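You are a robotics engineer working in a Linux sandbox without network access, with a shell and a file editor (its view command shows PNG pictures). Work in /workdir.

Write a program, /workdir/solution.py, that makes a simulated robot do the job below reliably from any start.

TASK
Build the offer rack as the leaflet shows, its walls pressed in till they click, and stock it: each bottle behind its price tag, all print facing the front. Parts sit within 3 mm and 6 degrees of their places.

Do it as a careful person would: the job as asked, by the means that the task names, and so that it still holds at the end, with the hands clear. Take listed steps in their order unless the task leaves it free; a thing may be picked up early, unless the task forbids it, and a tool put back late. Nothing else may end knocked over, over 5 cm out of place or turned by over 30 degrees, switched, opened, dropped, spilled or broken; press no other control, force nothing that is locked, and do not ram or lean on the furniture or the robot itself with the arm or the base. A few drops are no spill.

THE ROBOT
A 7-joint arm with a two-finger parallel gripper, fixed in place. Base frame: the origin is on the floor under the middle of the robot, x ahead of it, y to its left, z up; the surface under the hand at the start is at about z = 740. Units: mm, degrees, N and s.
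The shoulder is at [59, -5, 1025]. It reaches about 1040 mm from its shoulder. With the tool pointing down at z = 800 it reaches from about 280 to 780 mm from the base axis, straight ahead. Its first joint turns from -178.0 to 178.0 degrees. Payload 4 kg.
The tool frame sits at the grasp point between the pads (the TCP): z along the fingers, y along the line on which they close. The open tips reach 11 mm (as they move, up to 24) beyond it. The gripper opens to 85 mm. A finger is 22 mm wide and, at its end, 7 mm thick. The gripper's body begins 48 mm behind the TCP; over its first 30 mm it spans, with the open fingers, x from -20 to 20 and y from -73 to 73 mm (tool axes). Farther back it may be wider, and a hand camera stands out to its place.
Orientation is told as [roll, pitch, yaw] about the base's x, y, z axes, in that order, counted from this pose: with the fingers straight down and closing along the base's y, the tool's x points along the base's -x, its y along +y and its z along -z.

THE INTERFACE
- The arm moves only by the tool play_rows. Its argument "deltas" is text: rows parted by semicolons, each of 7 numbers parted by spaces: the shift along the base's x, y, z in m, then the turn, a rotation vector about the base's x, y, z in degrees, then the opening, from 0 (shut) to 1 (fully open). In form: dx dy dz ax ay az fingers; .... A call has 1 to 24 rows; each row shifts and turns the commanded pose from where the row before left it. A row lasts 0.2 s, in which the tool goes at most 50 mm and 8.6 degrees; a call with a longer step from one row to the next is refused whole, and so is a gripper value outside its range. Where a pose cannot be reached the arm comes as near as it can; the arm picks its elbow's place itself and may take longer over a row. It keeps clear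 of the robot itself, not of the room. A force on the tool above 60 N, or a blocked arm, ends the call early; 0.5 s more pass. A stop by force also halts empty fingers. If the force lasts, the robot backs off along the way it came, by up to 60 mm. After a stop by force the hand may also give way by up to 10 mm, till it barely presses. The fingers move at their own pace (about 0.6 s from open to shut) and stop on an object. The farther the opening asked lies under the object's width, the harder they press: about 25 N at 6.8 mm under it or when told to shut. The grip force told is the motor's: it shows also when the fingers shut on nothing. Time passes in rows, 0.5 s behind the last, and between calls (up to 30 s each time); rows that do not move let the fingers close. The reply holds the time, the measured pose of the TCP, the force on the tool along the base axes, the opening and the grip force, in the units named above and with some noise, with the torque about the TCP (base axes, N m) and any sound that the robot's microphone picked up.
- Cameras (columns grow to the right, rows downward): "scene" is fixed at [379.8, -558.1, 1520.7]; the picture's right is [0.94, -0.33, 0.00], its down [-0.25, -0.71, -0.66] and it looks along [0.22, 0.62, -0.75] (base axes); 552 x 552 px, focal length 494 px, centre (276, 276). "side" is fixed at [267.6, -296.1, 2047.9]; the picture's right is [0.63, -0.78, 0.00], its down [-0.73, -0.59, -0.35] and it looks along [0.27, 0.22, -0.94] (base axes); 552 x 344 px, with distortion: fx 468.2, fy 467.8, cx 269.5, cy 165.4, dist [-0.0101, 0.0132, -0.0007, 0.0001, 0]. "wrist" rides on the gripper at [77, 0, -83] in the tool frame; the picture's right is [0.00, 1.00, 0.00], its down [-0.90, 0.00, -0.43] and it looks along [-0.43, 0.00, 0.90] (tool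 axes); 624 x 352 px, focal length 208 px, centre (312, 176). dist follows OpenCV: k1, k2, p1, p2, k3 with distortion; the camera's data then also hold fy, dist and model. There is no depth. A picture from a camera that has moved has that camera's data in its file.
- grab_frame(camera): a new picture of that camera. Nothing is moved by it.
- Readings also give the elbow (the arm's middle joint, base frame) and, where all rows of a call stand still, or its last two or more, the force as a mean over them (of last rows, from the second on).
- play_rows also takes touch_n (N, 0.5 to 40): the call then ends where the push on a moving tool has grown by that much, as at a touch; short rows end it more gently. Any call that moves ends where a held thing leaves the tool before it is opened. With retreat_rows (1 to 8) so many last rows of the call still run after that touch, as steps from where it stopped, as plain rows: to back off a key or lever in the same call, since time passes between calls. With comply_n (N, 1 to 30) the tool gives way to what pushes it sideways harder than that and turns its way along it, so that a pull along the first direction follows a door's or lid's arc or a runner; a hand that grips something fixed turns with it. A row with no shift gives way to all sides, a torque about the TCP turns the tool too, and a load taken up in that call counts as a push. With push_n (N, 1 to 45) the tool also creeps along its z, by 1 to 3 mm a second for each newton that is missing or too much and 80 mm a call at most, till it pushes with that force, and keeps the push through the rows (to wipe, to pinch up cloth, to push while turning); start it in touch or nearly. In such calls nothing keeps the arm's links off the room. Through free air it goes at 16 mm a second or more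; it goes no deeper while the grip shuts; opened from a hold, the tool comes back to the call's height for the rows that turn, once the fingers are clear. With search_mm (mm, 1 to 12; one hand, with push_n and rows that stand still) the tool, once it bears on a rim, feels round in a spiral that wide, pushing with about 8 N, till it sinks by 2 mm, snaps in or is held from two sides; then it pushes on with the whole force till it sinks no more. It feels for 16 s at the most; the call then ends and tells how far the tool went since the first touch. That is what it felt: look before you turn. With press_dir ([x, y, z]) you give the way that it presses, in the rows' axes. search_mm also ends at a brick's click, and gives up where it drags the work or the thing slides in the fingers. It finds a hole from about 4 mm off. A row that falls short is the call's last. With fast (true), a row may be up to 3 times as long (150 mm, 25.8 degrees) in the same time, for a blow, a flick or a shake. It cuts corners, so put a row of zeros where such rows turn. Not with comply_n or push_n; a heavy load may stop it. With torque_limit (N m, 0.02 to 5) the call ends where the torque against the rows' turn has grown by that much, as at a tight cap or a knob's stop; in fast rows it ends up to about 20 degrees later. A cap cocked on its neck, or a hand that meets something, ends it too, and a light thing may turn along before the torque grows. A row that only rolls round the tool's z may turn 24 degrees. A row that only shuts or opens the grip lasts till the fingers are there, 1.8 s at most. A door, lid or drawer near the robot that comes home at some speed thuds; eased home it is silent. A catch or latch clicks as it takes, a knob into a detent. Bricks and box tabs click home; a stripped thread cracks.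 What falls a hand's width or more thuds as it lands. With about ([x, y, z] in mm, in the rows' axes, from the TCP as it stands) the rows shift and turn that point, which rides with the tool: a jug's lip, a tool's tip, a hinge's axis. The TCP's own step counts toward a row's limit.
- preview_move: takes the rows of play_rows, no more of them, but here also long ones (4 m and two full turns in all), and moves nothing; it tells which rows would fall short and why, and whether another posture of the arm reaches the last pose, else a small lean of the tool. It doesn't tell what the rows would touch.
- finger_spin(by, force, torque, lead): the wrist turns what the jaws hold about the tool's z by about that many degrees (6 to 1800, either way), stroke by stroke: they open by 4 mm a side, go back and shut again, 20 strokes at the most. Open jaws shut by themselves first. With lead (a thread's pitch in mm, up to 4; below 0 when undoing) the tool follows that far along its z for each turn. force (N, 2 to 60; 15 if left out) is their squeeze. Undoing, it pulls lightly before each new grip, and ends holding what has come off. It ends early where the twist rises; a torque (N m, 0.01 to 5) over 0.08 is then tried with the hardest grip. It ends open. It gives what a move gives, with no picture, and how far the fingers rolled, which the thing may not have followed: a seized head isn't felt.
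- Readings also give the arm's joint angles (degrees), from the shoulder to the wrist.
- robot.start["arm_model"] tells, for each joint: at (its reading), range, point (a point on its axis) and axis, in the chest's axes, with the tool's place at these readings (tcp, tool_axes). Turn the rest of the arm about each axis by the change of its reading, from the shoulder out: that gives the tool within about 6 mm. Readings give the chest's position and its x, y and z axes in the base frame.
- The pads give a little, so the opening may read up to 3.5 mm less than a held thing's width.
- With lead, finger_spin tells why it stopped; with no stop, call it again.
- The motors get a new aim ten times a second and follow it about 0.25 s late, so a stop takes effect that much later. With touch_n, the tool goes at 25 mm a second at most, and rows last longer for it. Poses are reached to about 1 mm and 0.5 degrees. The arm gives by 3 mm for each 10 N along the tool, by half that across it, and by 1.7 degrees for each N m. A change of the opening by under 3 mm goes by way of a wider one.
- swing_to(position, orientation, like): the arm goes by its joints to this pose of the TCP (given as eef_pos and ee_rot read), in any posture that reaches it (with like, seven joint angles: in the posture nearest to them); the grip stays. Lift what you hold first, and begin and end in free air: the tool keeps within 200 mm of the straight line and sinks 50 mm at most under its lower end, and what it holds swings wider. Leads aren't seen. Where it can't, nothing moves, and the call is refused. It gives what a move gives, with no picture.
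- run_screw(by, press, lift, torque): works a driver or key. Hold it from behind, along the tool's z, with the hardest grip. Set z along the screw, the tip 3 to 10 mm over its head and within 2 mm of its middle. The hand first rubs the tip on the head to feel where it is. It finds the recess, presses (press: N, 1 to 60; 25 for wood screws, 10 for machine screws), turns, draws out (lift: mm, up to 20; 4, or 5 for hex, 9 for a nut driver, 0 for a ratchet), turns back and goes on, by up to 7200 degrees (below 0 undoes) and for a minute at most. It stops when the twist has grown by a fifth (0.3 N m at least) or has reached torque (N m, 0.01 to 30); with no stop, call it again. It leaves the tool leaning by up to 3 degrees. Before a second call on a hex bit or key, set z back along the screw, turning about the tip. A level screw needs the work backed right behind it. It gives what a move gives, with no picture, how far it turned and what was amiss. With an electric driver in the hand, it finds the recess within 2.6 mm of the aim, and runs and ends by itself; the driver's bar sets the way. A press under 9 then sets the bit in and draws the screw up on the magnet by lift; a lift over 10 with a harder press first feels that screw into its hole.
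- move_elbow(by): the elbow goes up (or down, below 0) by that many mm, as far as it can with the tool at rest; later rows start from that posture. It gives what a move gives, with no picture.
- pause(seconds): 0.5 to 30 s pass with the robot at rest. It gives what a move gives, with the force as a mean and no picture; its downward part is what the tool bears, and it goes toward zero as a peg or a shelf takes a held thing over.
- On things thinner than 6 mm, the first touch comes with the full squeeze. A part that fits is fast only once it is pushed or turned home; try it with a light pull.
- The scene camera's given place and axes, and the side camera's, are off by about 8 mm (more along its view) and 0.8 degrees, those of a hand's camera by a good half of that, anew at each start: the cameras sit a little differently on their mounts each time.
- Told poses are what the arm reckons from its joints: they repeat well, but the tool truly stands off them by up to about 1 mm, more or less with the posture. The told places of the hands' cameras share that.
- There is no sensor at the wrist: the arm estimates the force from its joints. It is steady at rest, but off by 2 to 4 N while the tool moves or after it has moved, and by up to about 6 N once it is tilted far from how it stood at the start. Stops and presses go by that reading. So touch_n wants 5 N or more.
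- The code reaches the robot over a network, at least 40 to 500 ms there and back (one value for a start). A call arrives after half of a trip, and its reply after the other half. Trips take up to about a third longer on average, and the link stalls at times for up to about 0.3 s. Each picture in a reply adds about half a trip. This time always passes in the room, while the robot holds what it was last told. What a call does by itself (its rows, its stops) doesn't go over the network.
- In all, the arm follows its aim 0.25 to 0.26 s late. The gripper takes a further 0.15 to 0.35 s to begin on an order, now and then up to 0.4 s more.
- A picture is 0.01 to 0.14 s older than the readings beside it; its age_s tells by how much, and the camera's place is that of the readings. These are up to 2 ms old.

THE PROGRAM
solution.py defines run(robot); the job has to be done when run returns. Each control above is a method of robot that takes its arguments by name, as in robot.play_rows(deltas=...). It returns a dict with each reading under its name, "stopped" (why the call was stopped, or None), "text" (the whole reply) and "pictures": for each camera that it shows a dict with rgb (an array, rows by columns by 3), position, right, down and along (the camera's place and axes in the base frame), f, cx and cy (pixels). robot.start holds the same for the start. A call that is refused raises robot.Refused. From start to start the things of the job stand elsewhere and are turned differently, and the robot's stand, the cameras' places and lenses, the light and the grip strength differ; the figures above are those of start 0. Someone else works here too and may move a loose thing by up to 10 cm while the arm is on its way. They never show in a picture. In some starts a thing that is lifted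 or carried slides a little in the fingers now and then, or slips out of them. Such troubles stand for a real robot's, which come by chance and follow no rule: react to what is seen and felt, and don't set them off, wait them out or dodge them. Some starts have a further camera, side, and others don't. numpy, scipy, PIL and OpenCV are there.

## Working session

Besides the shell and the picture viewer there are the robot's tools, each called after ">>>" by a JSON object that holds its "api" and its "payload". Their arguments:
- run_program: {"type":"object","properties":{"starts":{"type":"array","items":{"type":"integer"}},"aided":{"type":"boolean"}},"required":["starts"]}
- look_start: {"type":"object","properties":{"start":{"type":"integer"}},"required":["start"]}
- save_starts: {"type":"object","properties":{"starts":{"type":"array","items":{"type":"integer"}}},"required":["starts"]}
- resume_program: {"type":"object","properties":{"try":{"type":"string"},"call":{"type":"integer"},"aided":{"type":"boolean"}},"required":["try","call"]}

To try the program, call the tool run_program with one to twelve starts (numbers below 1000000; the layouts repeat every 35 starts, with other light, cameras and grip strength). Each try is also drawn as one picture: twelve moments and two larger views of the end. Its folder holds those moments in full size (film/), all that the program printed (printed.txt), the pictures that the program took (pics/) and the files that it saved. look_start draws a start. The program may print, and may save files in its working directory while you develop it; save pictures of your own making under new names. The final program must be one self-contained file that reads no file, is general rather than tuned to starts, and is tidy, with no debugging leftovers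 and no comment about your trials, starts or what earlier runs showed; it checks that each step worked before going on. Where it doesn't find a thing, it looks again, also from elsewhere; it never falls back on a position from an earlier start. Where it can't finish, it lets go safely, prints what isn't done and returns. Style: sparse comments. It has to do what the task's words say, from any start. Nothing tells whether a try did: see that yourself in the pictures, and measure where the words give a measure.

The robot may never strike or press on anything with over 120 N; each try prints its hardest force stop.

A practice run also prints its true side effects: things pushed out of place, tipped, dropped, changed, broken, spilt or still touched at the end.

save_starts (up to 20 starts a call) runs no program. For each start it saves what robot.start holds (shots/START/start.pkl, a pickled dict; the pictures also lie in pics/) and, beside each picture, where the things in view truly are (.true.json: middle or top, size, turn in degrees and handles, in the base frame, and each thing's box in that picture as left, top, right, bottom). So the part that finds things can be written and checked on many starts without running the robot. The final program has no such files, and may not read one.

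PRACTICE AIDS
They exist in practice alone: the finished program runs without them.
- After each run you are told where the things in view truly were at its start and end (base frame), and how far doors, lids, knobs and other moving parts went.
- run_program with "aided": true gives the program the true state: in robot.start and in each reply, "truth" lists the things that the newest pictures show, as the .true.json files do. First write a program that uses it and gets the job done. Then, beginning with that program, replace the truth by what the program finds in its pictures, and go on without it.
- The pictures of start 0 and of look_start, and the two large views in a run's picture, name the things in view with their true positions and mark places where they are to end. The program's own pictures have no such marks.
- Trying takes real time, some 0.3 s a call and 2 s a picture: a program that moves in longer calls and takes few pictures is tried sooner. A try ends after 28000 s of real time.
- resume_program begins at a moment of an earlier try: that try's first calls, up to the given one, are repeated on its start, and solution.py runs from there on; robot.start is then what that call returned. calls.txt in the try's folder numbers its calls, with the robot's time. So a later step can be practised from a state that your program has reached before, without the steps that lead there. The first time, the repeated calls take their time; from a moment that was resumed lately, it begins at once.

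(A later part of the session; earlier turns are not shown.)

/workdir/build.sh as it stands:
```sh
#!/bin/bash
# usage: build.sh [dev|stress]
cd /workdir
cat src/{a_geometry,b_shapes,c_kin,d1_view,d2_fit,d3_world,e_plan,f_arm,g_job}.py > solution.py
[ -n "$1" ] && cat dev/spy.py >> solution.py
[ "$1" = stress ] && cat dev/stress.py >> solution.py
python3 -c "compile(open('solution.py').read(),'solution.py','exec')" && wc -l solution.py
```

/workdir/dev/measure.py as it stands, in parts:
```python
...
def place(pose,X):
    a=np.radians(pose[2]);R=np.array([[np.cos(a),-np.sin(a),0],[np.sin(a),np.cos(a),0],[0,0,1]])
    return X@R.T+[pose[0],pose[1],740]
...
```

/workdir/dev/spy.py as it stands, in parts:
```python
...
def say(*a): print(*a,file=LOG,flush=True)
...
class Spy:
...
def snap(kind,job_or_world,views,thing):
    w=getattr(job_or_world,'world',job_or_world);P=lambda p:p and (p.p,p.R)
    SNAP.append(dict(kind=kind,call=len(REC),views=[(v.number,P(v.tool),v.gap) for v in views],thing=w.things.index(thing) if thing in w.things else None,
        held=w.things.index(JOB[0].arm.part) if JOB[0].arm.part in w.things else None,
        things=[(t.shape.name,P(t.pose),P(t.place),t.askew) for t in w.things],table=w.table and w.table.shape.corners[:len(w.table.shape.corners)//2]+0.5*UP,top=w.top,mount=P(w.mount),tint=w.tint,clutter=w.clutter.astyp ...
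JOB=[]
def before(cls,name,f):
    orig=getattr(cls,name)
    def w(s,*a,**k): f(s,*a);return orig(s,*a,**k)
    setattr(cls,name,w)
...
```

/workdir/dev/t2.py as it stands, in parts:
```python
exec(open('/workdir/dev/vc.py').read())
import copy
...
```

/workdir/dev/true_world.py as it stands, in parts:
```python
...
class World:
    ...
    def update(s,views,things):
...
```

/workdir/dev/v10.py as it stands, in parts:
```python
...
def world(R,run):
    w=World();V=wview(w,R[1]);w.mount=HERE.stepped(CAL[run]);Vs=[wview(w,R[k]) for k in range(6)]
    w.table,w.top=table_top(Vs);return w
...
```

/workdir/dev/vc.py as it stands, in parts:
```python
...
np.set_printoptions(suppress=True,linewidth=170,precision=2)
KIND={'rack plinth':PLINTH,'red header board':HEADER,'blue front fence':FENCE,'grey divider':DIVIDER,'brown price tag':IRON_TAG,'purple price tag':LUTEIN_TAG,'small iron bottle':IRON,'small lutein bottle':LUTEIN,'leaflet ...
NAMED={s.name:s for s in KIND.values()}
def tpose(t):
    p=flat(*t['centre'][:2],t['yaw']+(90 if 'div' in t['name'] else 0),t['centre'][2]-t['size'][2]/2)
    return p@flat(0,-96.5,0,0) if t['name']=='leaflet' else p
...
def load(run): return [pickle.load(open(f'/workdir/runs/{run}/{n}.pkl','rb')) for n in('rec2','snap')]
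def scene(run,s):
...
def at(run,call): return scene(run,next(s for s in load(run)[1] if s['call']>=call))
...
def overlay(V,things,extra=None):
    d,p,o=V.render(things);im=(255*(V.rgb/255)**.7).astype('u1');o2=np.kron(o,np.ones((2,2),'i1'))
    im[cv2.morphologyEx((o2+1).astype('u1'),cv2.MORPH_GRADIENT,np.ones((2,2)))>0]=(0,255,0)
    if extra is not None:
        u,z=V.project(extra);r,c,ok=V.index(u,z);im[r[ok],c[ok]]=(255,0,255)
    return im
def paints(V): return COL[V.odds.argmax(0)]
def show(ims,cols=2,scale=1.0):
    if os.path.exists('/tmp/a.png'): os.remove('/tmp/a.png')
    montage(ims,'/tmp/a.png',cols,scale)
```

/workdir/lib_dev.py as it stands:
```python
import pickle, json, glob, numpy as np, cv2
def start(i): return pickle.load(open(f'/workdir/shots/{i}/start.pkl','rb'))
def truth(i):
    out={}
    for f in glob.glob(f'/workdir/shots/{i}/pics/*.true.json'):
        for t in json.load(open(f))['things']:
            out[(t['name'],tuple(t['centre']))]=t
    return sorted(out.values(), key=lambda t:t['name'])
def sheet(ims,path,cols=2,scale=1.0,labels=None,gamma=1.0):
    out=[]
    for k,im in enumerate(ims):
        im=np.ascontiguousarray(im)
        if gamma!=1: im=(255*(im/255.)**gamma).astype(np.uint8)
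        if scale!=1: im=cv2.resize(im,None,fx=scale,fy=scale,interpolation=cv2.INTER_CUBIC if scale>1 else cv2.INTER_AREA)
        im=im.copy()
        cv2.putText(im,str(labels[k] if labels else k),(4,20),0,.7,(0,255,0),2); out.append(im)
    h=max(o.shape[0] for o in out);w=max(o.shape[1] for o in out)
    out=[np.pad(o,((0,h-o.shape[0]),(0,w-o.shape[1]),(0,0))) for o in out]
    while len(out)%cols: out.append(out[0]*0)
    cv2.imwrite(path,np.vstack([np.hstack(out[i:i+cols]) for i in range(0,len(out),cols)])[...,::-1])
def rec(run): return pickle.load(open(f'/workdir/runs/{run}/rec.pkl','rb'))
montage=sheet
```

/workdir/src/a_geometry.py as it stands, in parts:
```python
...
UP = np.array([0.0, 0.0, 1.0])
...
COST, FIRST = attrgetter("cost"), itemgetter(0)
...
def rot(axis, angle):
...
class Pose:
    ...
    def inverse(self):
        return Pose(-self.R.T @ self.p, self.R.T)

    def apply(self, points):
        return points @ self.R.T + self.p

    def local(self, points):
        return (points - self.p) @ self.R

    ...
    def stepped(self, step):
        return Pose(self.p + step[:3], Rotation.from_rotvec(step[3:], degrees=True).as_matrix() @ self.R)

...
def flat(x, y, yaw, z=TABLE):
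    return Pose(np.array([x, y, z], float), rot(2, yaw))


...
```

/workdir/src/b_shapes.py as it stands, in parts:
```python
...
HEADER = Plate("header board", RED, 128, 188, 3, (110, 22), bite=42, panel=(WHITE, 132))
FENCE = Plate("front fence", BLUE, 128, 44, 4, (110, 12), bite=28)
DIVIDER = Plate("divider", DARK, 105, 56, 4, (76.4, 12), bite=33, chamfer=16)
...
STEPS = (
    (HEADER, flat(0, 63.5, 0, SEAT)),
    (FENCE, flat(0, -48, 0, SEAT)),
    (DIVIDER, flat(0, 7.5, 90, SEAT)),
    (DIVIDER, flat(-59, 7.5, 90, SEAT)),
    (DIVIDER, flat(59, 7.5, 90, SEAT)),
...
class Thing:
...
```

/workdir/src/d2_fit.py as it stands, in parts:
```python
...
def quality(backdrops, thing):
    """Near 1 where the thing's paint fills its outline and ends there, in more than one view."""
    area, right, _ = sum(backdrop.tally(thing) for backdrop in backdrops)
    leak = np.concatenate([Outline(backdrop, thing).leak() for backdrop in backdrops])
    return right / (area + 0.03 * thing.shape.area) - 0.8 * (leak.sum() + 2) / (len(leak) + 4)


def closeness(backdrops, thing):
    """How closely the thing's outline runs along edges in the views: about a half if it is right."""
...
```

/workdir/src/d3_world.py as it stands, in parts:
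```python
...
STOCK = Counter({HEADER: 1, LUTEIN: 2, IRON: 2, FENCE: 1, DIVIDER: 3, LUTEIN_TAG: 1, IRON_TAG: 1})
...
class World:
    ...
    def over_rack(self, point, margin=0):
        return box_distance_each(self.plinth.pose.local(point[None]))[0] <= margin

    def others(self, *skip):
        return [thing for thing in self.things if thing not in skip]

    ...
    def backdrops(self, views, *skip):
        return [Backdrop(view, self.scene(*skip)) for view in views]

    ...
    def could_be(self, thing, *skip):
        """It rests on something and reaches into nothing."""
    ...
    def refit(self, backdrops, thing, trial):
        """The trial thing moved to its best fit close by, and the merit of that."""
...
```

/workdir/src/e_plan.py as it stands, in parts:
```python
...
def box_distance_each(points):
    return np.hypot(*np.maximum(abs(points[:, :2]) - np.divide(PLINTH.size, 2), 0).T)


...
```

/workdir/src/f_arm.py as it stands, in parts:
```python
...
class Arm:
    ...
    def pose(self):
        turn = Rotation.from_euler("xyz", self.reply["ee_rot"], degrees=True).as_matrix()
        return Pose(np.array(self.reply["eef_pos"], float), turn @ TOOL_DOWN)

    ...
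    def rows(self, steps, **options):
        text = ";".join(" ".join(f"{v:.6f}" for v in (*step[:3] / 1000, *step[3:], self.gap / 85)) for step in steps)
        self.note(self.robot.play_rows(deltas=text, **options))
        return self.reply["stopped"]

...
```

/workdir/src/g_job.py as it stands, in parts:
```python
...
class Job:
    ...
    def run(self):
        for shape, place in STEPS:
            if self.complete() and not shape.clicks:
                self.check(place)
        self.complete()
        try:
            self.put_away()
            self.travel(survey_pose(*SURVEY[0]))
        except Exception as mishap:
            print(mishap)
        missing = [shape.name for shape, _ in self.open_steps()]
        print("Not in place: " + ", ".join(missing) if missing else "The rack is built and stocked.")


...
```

View /tmp/a.png

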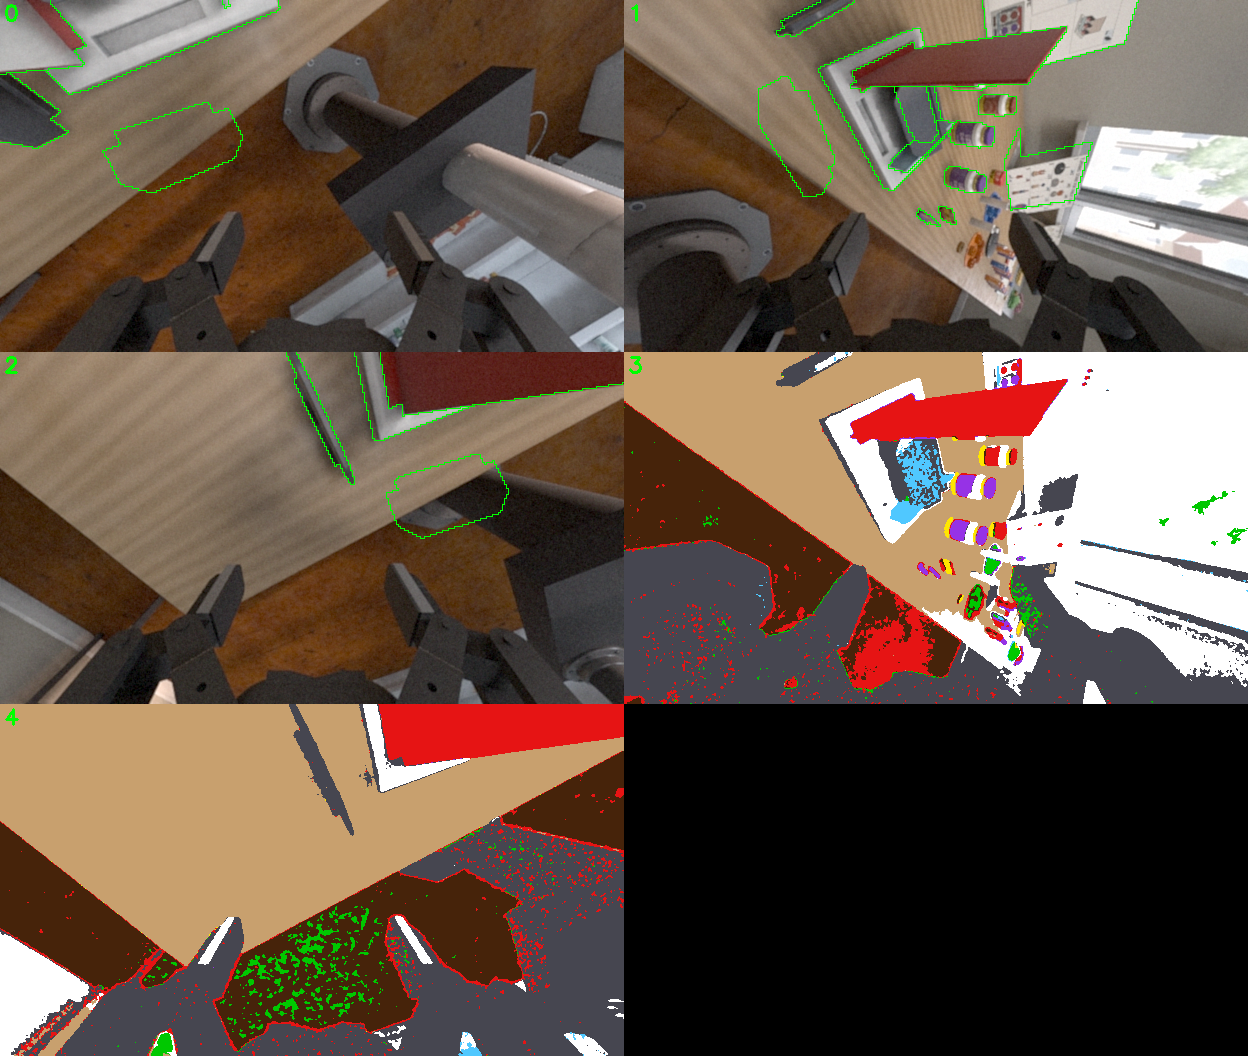

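```bash
cd /workdir && cat dev/stress.py; cat > /tmp/t1.py <<'E'
exec(open('/workdir/dev/vc.py').read())
run='025_start301'
S=[s for s in load(run)[1]]
pl=flat(497,223,-13)
# fit from near the truth with all close views
allv=[]
for s in S:
    if s['kind']=='confirm' and s['call'] in (85,111,138):
        w,views,th,held=scene(run,s);allv+=views
best=[]
for roll in (112,-112):
  for fl in (0,180):
    R=rot(2,77+fl)@rot(0,roll);t=Thing(DIVIDER,Pose(np.array([482,227,805.])-R@(28*UP),R),askew=True)
    b=w.backdrops(allv,th);m,t=w.refit(b,th,t);print(roll,fl,round(m,2),round(quality(b,t),2),t.middle,t.pose.R[:,2],w.could_be(t,th));best.append((m,t))
T=max(best,key=FIRST)[1];pickle.dump((T.pose.p,T.pose.R),open('/tmp/T.pkl','wb'))
for s in S:
    if s['table'] is None or s['call']<62: continue
    w,views,th,held=scene(run,s)
    th=th or min(w.loose,key=lambda t:np.linalg.norm(t.middle-T.middle))
    b=w.backdrops(views,th)
    m,t=w.refit(b,th,replace(T));m2,t2=w.refit(b,th,replace(th))
    print(s['kind'],s['call'],len(views),f'true q {quality(b,T):.2f} c {closeness(b,T):.2f} refit {m:.2f} moved {np.linalg.norm(t.middle-T.middle):.0f} | held q {quality(b,t2):.2f} c {closeness(b,t2):.2f}',w.could_be(t2,th))
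w,views,th,held=at(run,111)
show([overlay(v,w.others(th)+[T]) for v in views]+[paints(v) for v in views],3,0.8)
E
python3 /tmp/t1.py
```

```text
# Practice only: lets held parts fall on purpose, to exercise the recovery.
DROP={'left':4,'at':None};RNG=np.random.default_rng()
def arm_drop(s,r,th,pick,v):
    DROP['at']=None
    if DROP['left'] and RNG.random()<(0.45 if isinstance(th.shape,Bottle) else 0.15 if pick.by_foot else 0.3): DROP['at']=int(RNG.choice([0,0,1,2,2]))
hook(Job,'take',arm_drop)
plain=Spy.__getattr__
def dropping(s,n):
    f=plain(s,n)
    def g(**k):
        arm=JOB[0].arm if JOB else None
        if n in('play_rows','swing_to') and arm and arm.part and DROP['at'] is not None and 'touch_n' not in k and 'push_n' not in k:
            DROP['at']-=1
            if DROP['at']<0:
                DROP['at']=None;DROP['left']-=1
                if n=='swing_to':
                    d=(np.array(k['position'])-arm.pose.p)*(1,1,0)*RNG.uniform(.2,.9);m=int(np.linalg.norm(d)/22)+1
                    rows=[[*(d/m/1000),0,0,0,0] for _ in range(min(m,18))]
                else: rows=[[float(v) for v in r.split()] for r in k['deltas'].split(';')]
                j=len(rows)-2 if n=='swing_to' else int(RNG.integers(len(rows)));j=max(j,0)
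                rows+=[[0]*7 for _ in range(max(0,j+6-len(rows)))]
                for r in rows[j:j+3]: r[6]=(arm.width+4)/85
                say('# DROP',arm.part.shape.name,n,'row',j,'of',len(rows),'hold lean',round(arm.hold.lean),'from',arm.part.pose.p.round().tolist())
                reply=plain(s,'play_rows')(deltas=';'.join(' '.join(f'{v:.6f}' for v in r) for r in rows[:24]))
                reply['stopped']=reply['stopped'] or 'dropped'
                return reply
        return f(**k)
    return g
Spy.__getattr__=dropping
112 0 0.56 0.43 [497.03 221.67 807.44] [ 0.82 -0.19 -0.53] True
112 180 0.6 0.45 [482.86 222.02 799.27] [-0.9   0.29 -0.31] True
-112 0 0.73 0.51 [479.96 226.85 800.86] [-0.91  0.11 -0.39] True
-112 180 0.58 0.44 [490.93 217.83 799.81] [ 0.81 -0.18 -0.56] True
survey 75 7 true q 0.47 c 0.21 refit 0.76 moved 5 | held q 0.21 c 0.08 False
confirm 81 2 true q 0.47 c 0.26 refit 0.86 moved 3 | held q 0.42 c 0.13 True
confirm 85 3 true q 0.44 c 0.21 refit 0.72 moved 3 | held q 0.52 c 0.13 True
survey 100 7 true q 0.45 c 0.23 refit 0.76 moved 5 | held q 0.44 c 0.26 True
confirm 106 2 true q 0.47 c 0.26 refit 0.86 moved 4 | held q 0.51 c 0.31 True
confirm 111 3 true q 0.52 c 0.25 refit 0.77 moved 0 | held q 0.37 c 0.12 True
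survey 126 7 true q 0.45 c 0.22 refit 0.77 moved 5 | held q 0.44 c 0.19 True
confirm 133 2 true q 0.43 c 0.21 refit 0.78 moved 4 | held q 0.45 c 0.06 True
confirm 138 3 true q 0.48 c 0.19 refit 0.60 moved 7 | held q 0.34 c 0.06 True
survey 153 7 true q 0.46 c 0.23 refit 0.79 moved 5 | held q 0.32 c 0.24 True
confirm 160 2 true q 0.43 c 0.20 refit 0.76 moved 5 | held q 0.39 c 0.10 True
confirm 165 3 true q 0.41 c 0.18 refit 0.59 moved 2 | held q 0.53 c 0.10 True
survey 180 7 true q 0.46 c 0.22 refit 0.75 moved 5 | held q 0.53 c 0.25 True
confirm 186 2 true q 0.46 c 0.25 refit 0.85 moved 4 | held q 0.51 c 0.30 True
confirm 191 3 true q 0.51 c 0.24 refit 0.78 moved 3 | held q 0.31 c 0.15 True
survey 206 7 true q 0.48 c 0.21 refit 0.75 moved 5 | held q 0.36 c 0.22 True
```

View /tmp/a.png

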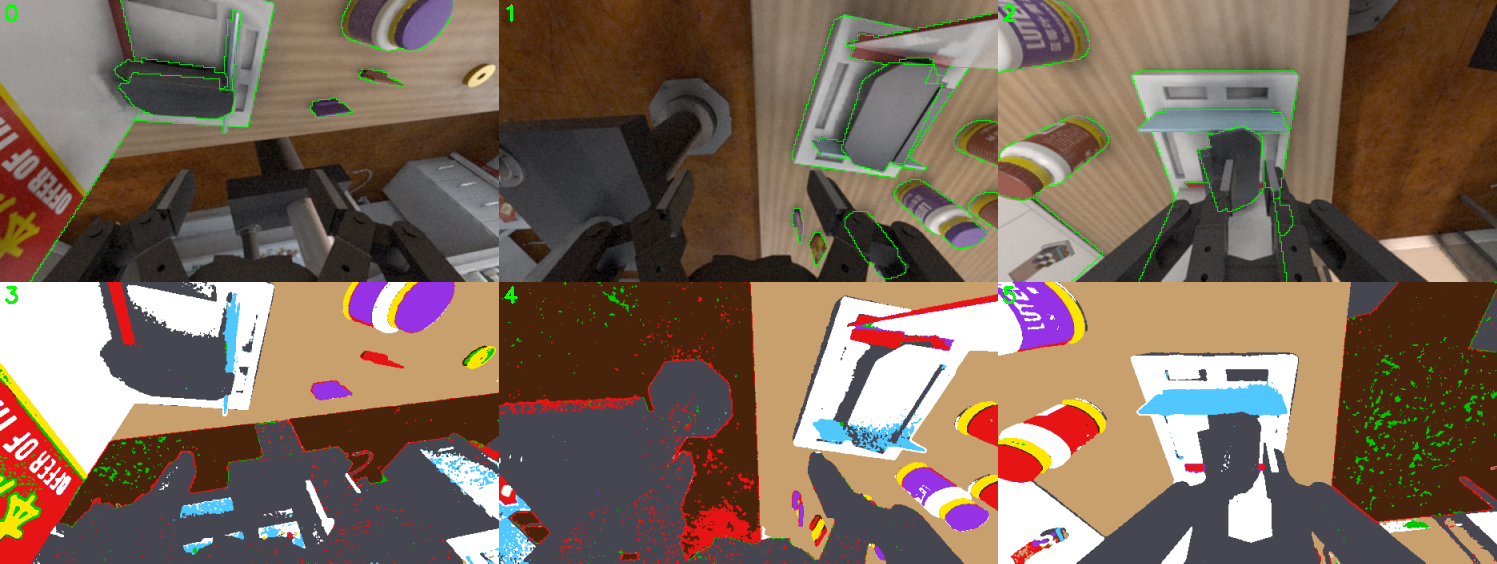

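```bash
cd /workdir && cat > dev/r1.py <<'E'
"""Episodes in which a part lay over the rack, off its place."""
exec(open('/workdir/dev/vc.py').read())
import glob,re
runs=sorted(os.path.basename(os.path.dirname(p)) for p in glob.glob('/workdir/runs/*/snap.pkl'))
runs=[r for r in runs if not sys.argv[1:] or r[:3] in sys.argv[1:]]
tot=Counter()
for run in runs:
    REC,SN=load(run);log=open(f'/workdir/runs/{run}/log.txt').read()
    n=len(re.findall(r'# MISHAP in advance the .* slipped',log));tot[run[:3]+' slips']+=n;tot[run[:3]+' runs']+=1
    ep={}
    for s in SN:
        if s['kind']!='survey': continue
        T={}
        for k,_,_ in s['views'][-6:]:
            for t in REC[k][1].get('truth',[]): T[t['name'],tuple(np.round(np.array(t['centre'])/3))]=t
        pl=next((tpose(t) for t in T.values() if t['name']=='rack plinth'),None)
        for t in T.values() if pl else ():
            sh=KIND.get(t['name'])
            if sh in STOCK and box_distance_each(pl.local(np.array(t['centre'])[None]))[0]<=15 and (t['tilt']>8 or min(np.linalg.norm(pl.local(np.array(t['centre']))-p.apply(sh.height/2*UP)) for x,p in STEPS if x is sh)>12):
                ep.setdefault(sh.name,[]).append((s['call'],pl.local(np.array(t['centre'])).round().astype(int).tolist(),t['tilt']))
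    for k,v in ep.items():
        u=[x for i,x in enumerate(v) if not i or np.linalg.norm(np.subtract(x[1],v[i-1][1]))>4]
        print(run,k,'surveys',len(v),'calls',v[0][0],v[-1][0],'of',len(REC),[x[1:] for x in u][:4],'DROP' if '# DROP' in log else '',open(f'/workdir/runs/{run}/printed.txt').read().count('is built'),flush=True)
print(sorted(tot.items()))
E
python3 dev/r1.py 2>&1 | cut -c1-230
```

```text
015_start107 header board surveys 14 calls 193 492 of 576 [([-67, -96, 21], 92)] DROP 0
017_start127 header board surveys 3 calls 52 98 of 680 [([-23, -39, 24], 90)] DROP 1
017_start130 front fence surveys 1 calls 142 142 of 617 [([55, -66, 44], 0)] DROP 1
017_start134 lutein bottle surveys 1 calls 512 512 of 649 [([-26, -3, 149], 0)] DROP 1
017_start135 divider surveys 4 calls 142 244 of 838 [([29, 4, 48], 60), ([34, 5, 51], 38), ([27, 11, 50], 22), ([36, 8, 24], 90)] DROP 1
018_start167 divider surveys 2 calls 185 204 of 926 [([-88, 13, 28], 0)] DROP 0
019_start146 front fence surveys 1 calls 152 152 of 773 [([0, -31, 24], 90)] DROP 1
019_start148 lutein price tag surveys 1 calls 530 530 of 945 [([26, -95, 18], 0)] DROP 1
025_start301 divider surveys 9 calls 14 206 of 208 [([-14, -7, 66], 108), ([-16, 1, 65], 112)]  0
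[('013 runs', 6), ('013 slips', 4), ('015 runs', 8), ('015 slips', 24), ('016 runs', 12), ('016 slips', 7), ('017 runs', 10), ('017 slips', 43), ('018 runs', 8), ('018 slips', 26), ('019 runs', 8), ('019 slips', 32), ('020 runs', 
```

```bash
cd /workdir && cp dev/stress.py dev/stress_old.py && cat > dev/stress.py <<'E'


# Practice only: lets held parts fall on purpose over the rack, to exercise the recovery.
DROP={'left':4,'on':False,'done':set()};RNG=np.random.default_rng()
TRIES=26
def arm_drop(s,place):
    sh=s.arm.part.shape;k=len(s.world.seated)
    p=0.3 if isinstance(sh,Bottle) else 0.1 if sh is HEADER else 0.25 if sh is FENCE else (0.3,0.7,0.6)[min(max(k-2,0),2)] if sh is DIVIDER else 0.4
    DROP['on']=bool(DROP['left'] and k not in DROP['done'] and RNG.random()<p)
before(Job,'carry_to',arm_drop)
before(Job,'put',lambda s,p:DROP.update(on=False))
before(Job,'stand',lambda s,*p:DROP.update(on=False))
plain=Spy.__getattr__
def dropping(s,n):
    f=plain(s,n)
    def g(**k):
        arm=JOB[0].arm if JOB else None
        if n=='play_rows' and arm and arm.part and DROP['on'] and 'touch_n' not in k and 'push_n' not in k:
            w=JOB[0].world;rows=[[float(v) for v in r.split()] for r in k['deltas'].split(';')]
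            pose,over=arm.pose,[]
            for i,r in enumerate(rows):
                pose=pose.stepped(np.r_[np.array(r[:3])*1000,r[3:6]])
                if w.over_rack((pose@arm.hold.inverse()).apply(arm.part.shape.height/2*UP),4): over.append(i)
            if over:
                j=max(0,int(RNG.choice(over))-1)
                DROP['on']=False;DROP['left']-=1;DROP['done'].add(len(w.seated))
                rows+=[[0]*7 for _ in range(max(0,j+6-len(rows)))]
                for r in rows[j:j+3]: r[6]=(arm.width+4)/85
                say('# DROP',arm.part.shape.name,'row',j,'of',len(rows),'over',over,'seated',len(w.seated))
                reply=plain(s,'play_rows')(deltas=';'.join(' '.join(f'{v:.6f}' for v in r) for r in rows[:24]))
                reply['stopped']=reply['stopped'] or 'dropped'
                return reply
        return f(**k)
    return g
Spy.__getattr__=dropping
E
./build.sh stress; python3 - <<'E'
import pickle,glob,collections
c=collections.Counter()
for p in sorted(glob.glob('/workdir/runs/02[0-4]*/rec2.pkl')):
    R=pickle.load(open(p,'rb'));r=[x for n,x in R if n=='grab_frame'][-1]
    for t in r.get('truth',[]):
        if any(k in t['name'] for k in('divider','fence','header')): c[t['name'],t['centre'][2],t['tilt']]+=1
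print(sorted(c.items()))
E
```

```text
2537 solution.py
[(('blue front fence', 774.0, 0), 30), (('grey divider', 780.0, 0), 90), (('red header board', 846.0, 0), 30)]
```

>>> {"api": "run_program", "payload": {"starts": [246,249,251,254,256,259,262,266,270,277], "aided": true}}

```text
start 246: the program ran to its end; ended at 1581 s after 663 calls; force stops 0; side effects: none; picture: runs/026_start246/film.png
truly, at the start (base frame, mm): rack plinth middle [631.0, 331.0, 751.0], turned -3.0 degrees; brown price tag middle [345.0, 111.0, 758.0], turned -106.0 degrees; small iron bottle middle [504.0, 219.0, 782.0], turned -89.0 degrees; small iron bottle middle [589.0, 16.0, 782.0], turned 135.0 degrees; purple price tag middle [372.0, 207.0, 758.0], turned -77.0 degrees; small lutein bottle middle [450.0, 38.0, 782.0], turned 123.0 degrees; small lutein bottle middle [633.0, 193.0, 782.0], turned -88.0 degrees; grey divider middle [427.0, 379.0, 768.0], turned -102.0 degrees; grey divider middle [472.0, 477.0, 768.0], turned -61.0 degrees; grey divider middle [380.0, 554.0, 768.0], turned -117.0 degrees; blue front fence middle [562.0, 616.0, 762.0], turned 37.0 degrees; red header board middle [661.0, 534.0, 834.0], turned -76.0 degrees; short post middle [484.0, -190.0, 784.0], turned -90.0 degrees; long post middle [569.0, -190.0, 809.0], turned -90.0 degrees; brass bearing middle [394.0, -190.0, 745.0], turned 90.0 degrees
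truly, at the end (base frame, mm): rack plinth middle [630.0, 330.0, 751.0], turned -3.0 degrees; brown price tag middle [596.0, 263.0, 770.0], turned -3.0 degrees; small iron bottle middle [600.0, 312.0, 805.0], turned -2.0 degrees; small iron bottle middle [602.0, 366.0, 805.0], turned -2.0 degrees; purple price tag middle [656.0, 259.0, 770.0], turned -3.0 degrees; small lutein bottle middle [661.0, 362.0, 805.0], turned -2.0 degrees; small lutein bottle middle [659.0, 308.0, 805.0], turned -2.0 degrees; grey divider middle [689.0, 334.0, 780.0], turned 177.0 degrees; grey divider middle [571.0, 341.0, 780.0], turned 177.0 degrees; grey divider middle [630.0, 338.0, 780.0], turned 177.0 degrees; blue front fence middle [627.0, 282.0, 774.0], turned 177.0 degrees; red header board middle [634.0, 393.0, 846.0], turned -3.0 degrees; short post middle [484.0, -190.0, 784.0], turned -90.0 degrees; long post middle [569.0, -190.0, 809.0], turned -90.0 degrees
the front fence slipped out of the fingers
the divider slipped out of the fingers
the divider slipped out of the fingers
the divider slipped out of the fingers
the fingers missed the divider
The rack is built and stocked.
offs 1.1/0 0.4/0 0.6/1 0.7/1 1.1/1 1.2/1 walls 0.8 real 1537 cpu 161 pics 143

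start 249: the program ran to its end; ended at 1270 s after 512 calls; force stops 0; side effects: none; picture: runs/026_start249/film.png
truly, at the start (base frame, mm): rack plinth middle [577.0, 318.0, 751.0], turned 110.0 degrees; brown price tag middle [419.0, 17.0, 758.0], turned -85.0 degrees; small iron bottle middle [461.0, 163.0, 782.0], turned -95.0 degrees; small iron bottle middle [688.0, 159.0, 782.0], turned -113.0 degrees; purple price tag middle [395.0, 234.0, 758.0], turned -140.0 degrees; small lutein bottle middle [475.0, 87.0, 782.0], turned 16.0 degrees; small lutein bottle middle [583.0, 107.0, 782.0], turned -129.0 degrees; grey divider middle [397.0, 451.0, 768.0], turned -111.0 degrees; grey divider middle [399.0, 557.0, 768.0], turned -87.0 degrees; grey divider middle [436.0, 626.0, 768.0], turned -67.0 degrees; blue front fence middle [576.0, 466.0, 762.0], turned -16.0 degrees; red header board middle [540.0, 591.0, 834.0], turned -67.0 degrees
truly, at the end (base frame, mm): rack plinth middle [576.0, 318.0, 751.0], turned 111.0 degrees; brown price tag middle [650.0, 315.0, 770.0], turned 110.0 degrees; small iron bottle middle [461.0, 163.0, 782.0], turned -95.0 degrees; small iron bottle middle [688.0, 159.0, 782.0], turned -113.0 degrees; purple price tag middle [619.0, 387.0, 780.0], turned 111.0 degrees; small lutein bottle middle [475.0, 87.0, 782.0], turned 16.0 degrees; small lutein bottle middle [583.0, 107.0, 782.0], turned -129.0 degrees; grey divider middle [569.0, 316.0, 780.0], turned 111.0 degrees; grey divider middle [589.0, 260.0, 780.0], turned 111.0 degrees; grey divider middle [548.0, 371.0, 780.0], turned 110.0 degrees; blue front fence middle [621.0, 335.0, 774.0], turned -69.0 degrees; red header board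 middle [517.0, 296.0, 846.0], turned 111.0 degrees; short post middle [484.0, -140.0, 784.0], turned -90.0 degrees; long post middle [569.0, -140.0, 809.0], turned -90.0 degrees; brass bearing middle [394.0, -140.0, 745.0], turned 90.0 degrees
the iron price tag slipped out of the fingers
the lutein price tag slipped out of the fingers
the lutein price tag cannot be reached
the lutein price tag cannot be reached
the lutein price tag cannot be reached
the lutein price tag cannot be reached
the lutein price tag cannot be reached
the lutein price tag cannot be reached
the lutein price tag cannot be reached
the lutein price tag cannot be reached
the lutein price tag cannot be reached
the lutein price tag cannot be reached
the lutein price tag cannot be reached
the lutein price tag cannot be reached
Not in place: lutein price tag, iron bottle, iron bottle, lutein bottle, lutein bottle
offs 1.2/-1 22.3/0 149.9/154 163.1/136 232.7/120 246.6/120 walls 1.2 real 1343 cpu 165 pics 151

start 251: the program ran to its end; ended at 1813 s after 595 calls; force stops 0; side effects: none; picture: runs/026_start251/film.png
truly, at the start (base frame, mm): rack plinth middle [635.0, 285.0, 751.0], turned -129.0 degrees; brown price tag middle [464.0, 141.0, 758.0], turned -88.0 degrees; small iron bottle middle [584.0, 113.0, 782.0], turned -146.0 degrees; small iron bottle middle [731.0, -1.0, 782.0], turned -127.0 degrees; purple price tag middle [496.0, 59.0, 758.0], turned -119.0 degrees; small lutein bottle middle [597.0, -32.0, 782.0], turned -5.0 degrees; small lutein bottle middle [662.0, 124.0, 782.0], turned -91.0 degrees; grey divider middle [525.0, 436.0, 768.0], turned -84.0 degrees; grey divider middle [495.0, 494.0, 768.0], turned -61.0 degrees; grey divider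 middle [550.0, 546.0, 768.0], turned -90.0 degrees; blue front fence middle [598.0, 614.0, 762.0], turned 159.0 degrees; red header board middle [664.0, 478.0, 834.0], turned -60.0 degrees; short post middle [584.0, -190.0, 784.0], turned -90.0 degrees; long post middle [669.0, -190.0, 809.0], turned -90.0 degrees; brass bearing middle [494.0, -190.0, 745.0], turned 90.0 degrees; orange turntable middle [529.0, -325.0, 759.0], turned -90.0 degrees
truly, at the end (base frame, mm): rack plinth middle [635.0, 285.0, 751.0], turned -129.0 degrees; brown price tag middle [464.0, 141.0, 758.0], turned -88.0 degrees; small iron bottle middle [584.0, 113.0, 782.0], turned -146.0 degrees; small iron bottle middle [731.0, -1.0, 782.0], turned -127.0 degrees; purple price tag middle [496.0, 59.0, 758.0], turned -119.0 degrees; small lutein bottle middle [597.0, -32.0, 782.0], turned -5.0 degrees; small lutein bottle middle [662.0, 124.0, 782.0], turned -91.0 degrees; grey divider middle [678.0, 326.0, 780.0], turned -129.0 degrees; grey divider middle [641.0, 280.0, 780.0], turned -129.0 degrees; grey divider middle [678.0, 361.0, 768.0], turned -123.0 degrees; blue front fence middle [598.0, 315.0, 774.0], turned -129.0 degrees; red header board middle [684.0, 245.0, 846.0], turned -129.0 degrees
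the header board slipped out of the fingers
the divider slipped out of the fingers
the divider slipped out of the fingers
the divider slipped out of the fingers
the divider cannot be reached
the divider cannot be reached
the divider cannot be reached
the divider cannot be reached
the divider cannot be reached
the divider cannot be reached
the divider cannot be reached
the divider cannot be reached
the divider cannot be reached
the divider cannot be reached
the divider cannot be reached
the divider cannot be reached
Not in place: divider, iron price tag, lutein price tag, iron bottle, iron bottle, lutein bottle, lutein bottle
offs 250.8/41 255.8/10 199.5/-17 215.4/-17 120.0/38 163.7/38 walls 58.9 real 1767 cpu 319 pics 180

start 254: the program ran to its end; ended at 1169 s after 354 calls; force stops 0; side effects: none; picture: runs/026_start254/film.png
truly, at the start (base frame, mm): rack plinth middle [590.0, 249.0, 751.0], turned -2.0 degrees; brown price tag middle [510.0, -81.0, 758.0], turned -123.0 degrees; small iron bottle middle [454.0, 165.0, 782.0], turned -87.0 degrees; small iron bottle middle [618.0, -21.0, 782.0], turned -147.0 degrees; purple price tag middle [365.0, 200.0, 758.0], turned 93.0 degrees; small lutein bottle middle [491.0, 40.0, 782.0], turned 81.0 degrees; small lutein bottle middle [658.0, 69.0, 782.0], turned 125.0 degrees; grey divider middle [414.0, 394.0, 768.0], turned -103.0 degrees; grey divider middle [435.0, 454.0, 768.0], turned -96.0 degrees; grey divider middle [433.0, 501.0, 768.0], turned -81.0 degrees; blue front fence middle [618.0, 513.0, 762.0], turned 90.0 degrees; red header board middle [726.0, 367.0, 834.0], turned -76.0 degrees; short post middle [484.0, -240.0, 784.0], turned -90.0 degrees; long post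 middle [569.0, -240.0, 809.0], turned -90.0 degrees; brass bearing middle [394.0, -240.0, 745.0], turned 90.0 degrees; round offer sign middle [664.0, -240.0, 762.0], turned -90.0 degrees
truly, at the end (base frame, mm): rack plinth middle [590.0, 249.0, 751.0], turned -2.0 degrees; brown price tag middle [510.0, -81.0, 758.0], turned -123.0 degrees; small iron bottle middle [454.0, 165.0, 782.0], turned -87.0 degrees; small iron bottle middle [618.0, -21.0, 782.0], turned -147.0 degrees; purple price tag middle [365.0, 200.0, 758.0], turned 93.0 degrees; small lutein bottle middle [491.0, 40.0, 782.0], turned 81.0 degrees; small lutein bottle middle [658.0, 69.0, 782.0], turned 125.0 degrees; grey divider middle [368.0, 298.0, 768.0], turned -50.0 degrees; grey divider middle [369.0, 562.0, 768.0], turned 50.0 degrees; grey divider middle [433.0, 501.0, 768.0], turned -81.0 degrees; blue front fence middle [599.0, 364.0, 762.0], turned -174.0 degrees; red header board middle [593.0, 312.0, 846.0], turned -2.0 degrees
the front fence slipped out of the fingers
the front fence cannot be reached
the front fence cannot be reached
the front fence cannot be reached
the front fence cannot be reached
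the front fence cannot be reached
the front fence cannot be reached
the front fence cannot be reached
the front fence cannot be reached
the front fence cannot be reached
the front fence cannot be reached
the front fence cannot be reached
Not in place: front fence, divider, divider, divider, iron price tag, lutein price tag, iron bottle, iron bottle, lutein bottle, lutein bottle
offs 266.5/-121 253.2/95 162.5/-85 126.5/-85 217.9/127 165.8/127 walls 284.8 real 1338 cpu 335 pics 122

start 256: the program ran to its end; ended at 1406 s after 563 calls; force stops 0; side effects: none; picture: runs/026_start256/film.png
truly, at the start (base frame, mm): rack plinth middle [463.0, 233.0, 751.0], turned -120.0 degrees; brown price tag middle [379.0, -69.0, 758.0], turned -91.0 degrees; small iron bottle middle [494.0, 69.0, 782.0], turned -53.0 degrees; small iron bottle middle [546.0, -53.0, 782.0], turned -80.0 degrees; purple price tag middle [322.0, 131.0, 758.0], turned -80.0 degrees; small lutein bottle middle [412.0, 41.0, 782.0], turned -79.0 degrees; small lutein bottle middle [584.0, 38.0, 782.0], turned 64.0 degrees; grey divider middle [368.0, 390.0, 768.0], turned -103.0 degrees; grey divider middle [402.0, 463.0, 768.0], turned -79.0 degrees; grey divider middle [338.0, 512.0, 768.0], turned -86.0 degrees; blue front fence middle [467.0, 561.0, 762.0], turned -91.0 degrees; red header board middle [553.0, 474.0, 834.0], turned -110.0 degrees; short post middle [434.0, -240.0, 784.0], turned -90.0 degrees; long post middle [519.0, -240.0, 809.0], turned -90.0 degrees; leaflet middle [798.0, 247.0, 873.0], turned -105.0 degrees; brass bearing middle [344.0, -240.0, 745.0], turned 90.0 degrees
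truly, at the end (base frame, mm): rack plinth middle [462.0, 233.0, 751.0], turned -120.0 degrees; brown price tag middle [417.0, 293.0, 770.0], turned -120.0 degrees; small iron bottle middle [457.0, 206.0, 786.0], turned 59.0 degrees; small iron bottle middle [546.0, -53.0, 782.0], turned -80.0 degrees; purple price tag middle [387.0, 242.0, 770.0], turned -120.0 degrees; small lutein bottle middle [412.0, 41.0, 782.0], turned -79.0 degrees; small lutein bottle middle [584.0, 38.0, 782.0], turned 64.0 degrees; grey divider middle [440.0, 178.0, 780.0], turned 60.0 degrees; grey divider middle [469.0, 229.0, 780.0], turned 60.0 degrees; grey divider middle [498.0, 281.0, 780.0], turned 60.0 degrees; blue front fence middle [421.0, 257.0, 774.0], turned 60.0 degrees; red header board middle [517.0, 202.0, 846.0], turned -120.0 degrees; leaflet middle [798.0, 247.0, 873.0], turned -105.0 degrees
the front fence slipped out of the fingers
the iron bottle slipped out of the fingers
the iron bottle cannot be reached
the iron bottle cannot be reached
the iron bottle cannot be reached
the iron bottle cannot be reached
the iron bottle cannot be reached
the iron bottle cannot be reached
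the iron bottle cannot be reached
the iron bottle cannot be reached
the iron bottle cannot be reached
the iron bottle cannot be reached
the iron bottle cannot be reached
the iron bottle cannot be reached
Not in place: iron bottle, iron bottle, lutein bottle, lutein bottle
offs 0.2/0 0.3/0 63.6/179 65.0/179 164.3/41 178.6/41 walls 1.0 real 1463 cpu 198 pics 172

start 259: the program ran to its end; ended at 2493 s after 981 calls; force stops 0; side effects: none; picture: runs/026_start259/film.png
truly, at the start (base frame, mm): rack plinth middle [579.0, 206.0, 751.0], turned -10.0 degrees; brown price tag middle [407.0, -61.0, 758.0], turned -81.0 degrees; small iron bottle middle [461.0, 53.0, 782.0], turned -59.0 degrees; small iron bottle middle [608.0, -123.0, 782.0], turned -135.0 degrees; purple price tag middle [341.0, 5.0, 758.0], turned -107.0 degrees; small lutein bottle middle [483.0, -71.0, 782.0], turned -53.0 degrees; small lutein bottle middle [617.0, 6.0, 782.0], turned 42.0 degrees; grey divider middle [538.0, 361.0, 768.0], turned -94.0 degrees; grey divider middle [375.0, 372.0, 768.0], turned -80.0 degrees; grey divider middle [486.0, 484.0, 768.0], turned -100.0 degrees; blue front fence middle [427.0, 183.0, 762.0], turned 68.0 degrees; red header board middle [594.0, 453.0, 834.0], turned -96.0 degrees
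truly, at the end (base frame, mm): rack plinth middle [577.0, 204.0, 751.0], turned -10.0 degrees; brown price tag middle [536.0, 141.0, 770.0], turned -10.0 degrees; small iron bottle middle [544.0, 189.0, 805.0], turned -8.0 degrees; small iron bottle middle [551.0, 243.0, 805.0], turned -10.0 degrees; purple price tag middle [594.0, 131.0, 770.0], turned -10.0 degrees; small lutein bottle middle [611.0, 234.0, 805.0], turned -9.0 degrees; small lutein bottle middle [603.0, 179.0, 805.0], turned -8.0 degrees; grey divider middle [636.0, 202.0, 780.0], turned -10.0 degrees; grey divider middle [578.0, 212.0, 780.0], turned 170.0 degrees; grey divider middle [520.0, 222.0, 780.0], turned 170.0 degrees; blue front fence middle [569.0, 157.0, 774.0], turned -10.0 degrees; red header board middle [588.0, 266.0, 846.0], turned -10.0 degrees; leaflet middle [797.0, 90.0, 873.0], turned -93.0 degrees
the divider slipped out of the fingers
the lutein price tag slipped out of the fingers
the lutein price tag slipped out of the fingers
the lutein price tag slipped out of the fingers
the lutein price tag slipped out of the fingers
the lutein price tag is not where it was
the lutein bottle slipped out of the fingers
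the lutein bottle slipped out of the fingers
The rack is built and stocked.
offs 0.1/0 0.3/0 3.0/0 1.2/2 1.6/1 0.9/2 walls 1.0 real 2340 cpu 262 pics 213

start 262: the program ran to its end; ended at 1421 s after 613 calls; force stops 0; side effects: none; picture: runs/026_start262/film.png
truly, at the start (base frame, mm): rack plinth middle [406.0, 161.0, 751.0], turned 105.0 degrees; brown price tag middle [322.0, -113.0, 758.0], turned 46.0 degrees; small iron bottle middle [404.0, 11.0, 782.0], turned 40.0 degrees; small iron bottle middle [652.0, -37.0, 782.0], turned -149.0 degrees; purple price tag middle [335.0, 17.0, 758.0], turned -76.0 degrees; small lutein bottle middle [525.0, -90.0, 782.0], turned -136.0 degrees; small lutein bottle middle [566.0, 103.0, 782.0], turned -98.0 degrees; grey divider middle [368.0, 360.0, 768.0], turned -87.0 degrees; grey divider middle [403.0, 307.0, 768.0], turned -94.0 degrees; grey divider middle [441.0, 487.0, 768.0], turned -75.0 degrees; blue front fence middle [544.0, 387.0, 762.0], turned -91.0 degrees; red header board middle [627.0, 288.0, 834.0], turned -57.0 degrees; long post middle [519.0, -290.0, 809.0], turned -90.0 degrees; short post middle [434.0, -290.0, 784.0], turned -90.0 degrees; leaflet middle [837.0, 103.0, 873.0], turned -80.0 degrees
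truly, at the end (base frame, mm): rack plinth middle [406.0, 161.0, 751.0], turned 105.0 degrees; brown price tag middle [480.0, 150.0, 770.0], turned 105.0 degrees; small iron bottle middle [380.0, 123.0, 805.0], turned 107.0 degrees; small iron bottle middle [432.0, 136.0, 805.0], turned 103.0 degrees; purple price tag middle [465.0, 207.0, 770.0], turned 105.0 degrees; small lutein bottle middle [366.0, 180.0, 805.0], turned 106.0 degrees; small lutein bottle middle [417.0, 193.0, 805.0], turned 107.0 degrees; grey divider middle [414.0, 102.0, 780.0], turned -75.0 degrees; grey divider middle [399.0, 159.0, 780.0], turned -75.0 degrees; grey divider middle [384.0, 216.0, 780.0], turned -75.0 degrees; blue front fence middle [452.0, 173.0, 774.0], turned 105.0 degrees; red header board middle [345.0, 144.0, 846.0], turned 105.0 degrees
the front fence slipped out of the fingers
the divider slipped out of the fingers
the divider slipped out of the fingers
the iron price tag slipped out of the fingers
The rack is built and stocked.
offs 0.6/0 0.5/0 0.8/2 1.7/-2 1.2/1 1.6/2 walls 0.7 real 1490 cpu 178 pics 133

start 266: the program ran to its end; ended at 2028 s after 871 calls; force stops 0; side effects: none; picture: runs/026_start266/film.png
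truly, at the start (base frame, mm): rack plinth middle [497.0, 224.0, 751.0], turned -13.0 degrees; brown price tag middle [462.0, -41.0, 758.0], turned -104.0 degrees; small iron bottle middle [663.0, 176.0, 782.0], turned -153.0 degrees; small iron bottle middle [748.0, 43.0, 782.0], turned 15.0 degrees; purple price tag middle [421.0, 25.0, 758.0], turned -88.0 degrees; small lutein bottle middle [536.0, 9.0, 782.0], turned -87.0 degrees; small lutein bottle middle [609.0, 77.0, 782.0], turned -90.0 degrees; grey divider middle [484.0, 405.0, 768.0], turned -81.0 degrees; grey divider middle [480.0, 357.0, 768.0], turned -94.0 degrees; grey divider middle [483.0, 471.0, 768.0], turned -113.0 degrees; blue front fence middle [656.0, 316.0, 762.0], turned 91.0 degrees; red header board middle [705.0, 367.0, 834.0], turned -97.0 degrees
truly, at the end (base frame, mm): rack plinth middle [497.0, 225.0, 751.0], turned -13.0 degrees; brown price tag middle [453.0, 164.0, 770.0], turned -13.0 degrees; small iron bottle middle [465.0, 214.0, 805.0], turned -13.0 degrees; small iron bottle middle [477.0, 265.0, 805.0], turned -13.0 degrees; purple price tag middle [510.0, 151.0, 770.0], turned -13.0 degrees; small lutein bottle middle [534.0, 252.0, 805.0], turned -10.0 degrees; small lutein bottle middle [522.0, 200.0, 805.0], turned -13.0 degrees; grey divider middle [556.0, 219.0, 780.0], turned 167.0 degrees; grey divider middle [441.0, 245.0, 780.0], turned 167.0 degrees; grey divider middle [499.0, 232.0, 780.0], turned -13.0 degrees; blue front fence middle [486.0, 178.0, 774.0], turned -13.0 degrees; red header board middle [511.0, 286.0, 846.0], turned -13.0 degrees
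the divider slipped out of the fingers
the divider is not where it was
the divider slipped out of the fingers
the divider slipped out of the fingers
the divider slipped out of the fingers
the lutein price tag slipped out of the fingers
the iron bottle slipped out of the fingers
The rack is built and stocked.
offs 0.4/0 0.2/0 1.1/0 1.8/0 0.7/3 1.0/0 walls 0.9 real 1996 cpu 250 pics 187

start 270: the program ran to its end; ended at 738 s after 317 calls; force stops 0; side effects: rack divider on the floor; picture: runs/026_start270/film.png
truly, at the start (base frame, mm): rack plinth middle [561.0, 254.0, 751.0], turned -120.0 degrees; brown price tag middle [411.0, -21.0, 758.0], turned 53.0 degrees; small iron bottle middle [401.0, 180.0, 782.0], turned -176.0 degrees; small iron bottle middle [581.0, -23.0, 782.0], turned -142.0 degrees; purple price tag middle [372.0, 75.0, 758.0], turned -61.0 degrees; small lutein bottle middle [491.0, -30.0, 782.0], turned -119.0 degrees; small lutein bottle middle [593.0, 76.0, 782.0], turned -87.0 degrees; grey divider middle [489.0, 400.0, 768.0], turned -88.0 degrees; grey divider middle [414.0, 464.0, 768.0], turned -75.0 degrees; grey divider middle [413.0, 542.0, 768.0], turned -67.0 degrees; blue front fence middle [601.0, 544.0, 762.0], turned -84.0 degrees; red header board middle [663.0, 454.0, 834.0], turned -69.0 degrees
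truly, at the end (base frame, mm): rack plinth middle [561.0, 254.0, 751.0], turned -120.0 degrees; brown price tag middle [411.0, -21.0, 758.0], turned 53.0 degrees; small iron bottle middle [401.0, 180.0, 782.0], turned -176.0 degrees; small iron bottle middle [581.0, -23.0, 782.0], turned -142.0 degrees; purple price tag middle [372.0, 75.0, 758.0], turned -61.0 degrees; small lutein bottle middle [491.0, -30.0, 782.0], turned -119.0 degrees; small lutein bottle middle [593.0, 76.0, 782.0], turned -87.0 degrees; grey divider middle [568.0, 250.0, 780.0], turned 60.0 degrees; grey divider middle [190.0, 221.0, 4.0], turned 52.0 degrees; grey divider middle [598.0, 301.0, 780.0], turned -120.0 degrees; blue front fence middle [520.0, 279.0, 774.0], turned 60.0 degrees; red header board middle [616.0, 222.0, 846.0], turned -120.0 degrees
the divider slipped out of the fingers
the divider slipped out of the fingers
no divider was found
no divider was found
no divider was found
the divider is not where it was
the divider is not where it was
Not in place: divider, iron price tag, lutein price tag, iron bottle, iron bottle, lutein bottle, lutein bottle
offs 351.4/173 220.4/59 221.7/-56 193.3/-56 138.1/33 175.7/33 walls 59.0 real 846 cpu 129 pics 99

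start 277: the program ran to its end; ended at 1845 s after 748 calls; force stops 0; side effects: none; picture: runs/026_start277/film.png
truly, at the start (base frame, mm): rack plinth middle [583.0, 263.0, 751.0], turned 180.0 degrees; brown price tag middle [425.0, 36.0, 758.0], turned -79.0 degrees; small iron bottle middle [529.0, 109.0, 782.0], turned -25.0 degrees; small iron bottle middle [653.0, 7.0, 782.0], turned -117.0 degrees; purple price tag middle [434.0, 132.0, 758.0], turned 42.0 degrees; small lutein bottle middle [543.0, -26.0, 782.0], turned 9.0 degrees; small lutein bottle middle [699.0, 104.0, 782.0], turned 92.0 degrees; grey divider middle [467.0, 433.0, 768.0], turned -106.0 degrees; grey divider middle [502.0, 503.0, 768.0], turned -111.0 degrees; grey divider middle [460.0, 579.0, 768.0], turned -85.0 degrees; blue front fence middle [600.0, 486.0, 762.0], turned 94.0 degrees; red header board middle [662.0, 504.0, 834.0], turned -106.0 degrees
truly, at the end (base frame, mm): rack plinth middle [580.0, 263.0, 751.0], turned -180.0 degrees; brown price tag middle [609.0, 332.0, 770.0], turned -179.0 degrees; small iron bottle middle [609.0, 283.0, 805.0], turned -179.0 degrees; small iron bottle middle [611.0, 228.0, 805.0], turned -178.0 degrees; purple price tag middle [550.0, 332.0, 770.0], turned -180.0 degrees; small lutein bottle middle [552.0, 227.0, 805.0], turned -179.0 degrees; small lutein bottle middle [551.0, 283.0, 805.0], turned -180.0 degrees; grey divider middle [580.0, 255.0, 780.0], turned 0.0 degrees; grey divider middle [639.0, 255.0, 780.0], turned 0.0 degrees; grey divider middle [521.0, 255.0, 780.0], turned -179.0 degrees; blue front fence middle [580.0, 311.0, 774.0], turned 0.0 degrees; red header board middle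 [581.0, 200.0, 846.0], turned -179.0 degrees; short post middle [534.0, -190.0, 784.0], turned -90.0 degrees
the divider did not go into its place
the divider slipped out of the fingers
the iron price tag slipped out of the fingers
the iron price tag slipped out of the fingers
the lutein price tag slipped out of the fingers
the lutein price tag slipped out of the fingers
the iron bottle slipped out of the fingers
The rack is built and stocked.
offs 0.5/1 0.5/0 1.7/2 0.9/1 2.2/1 0.9/0 walls 1.1 real 1760 cpu 164 pics 159
```

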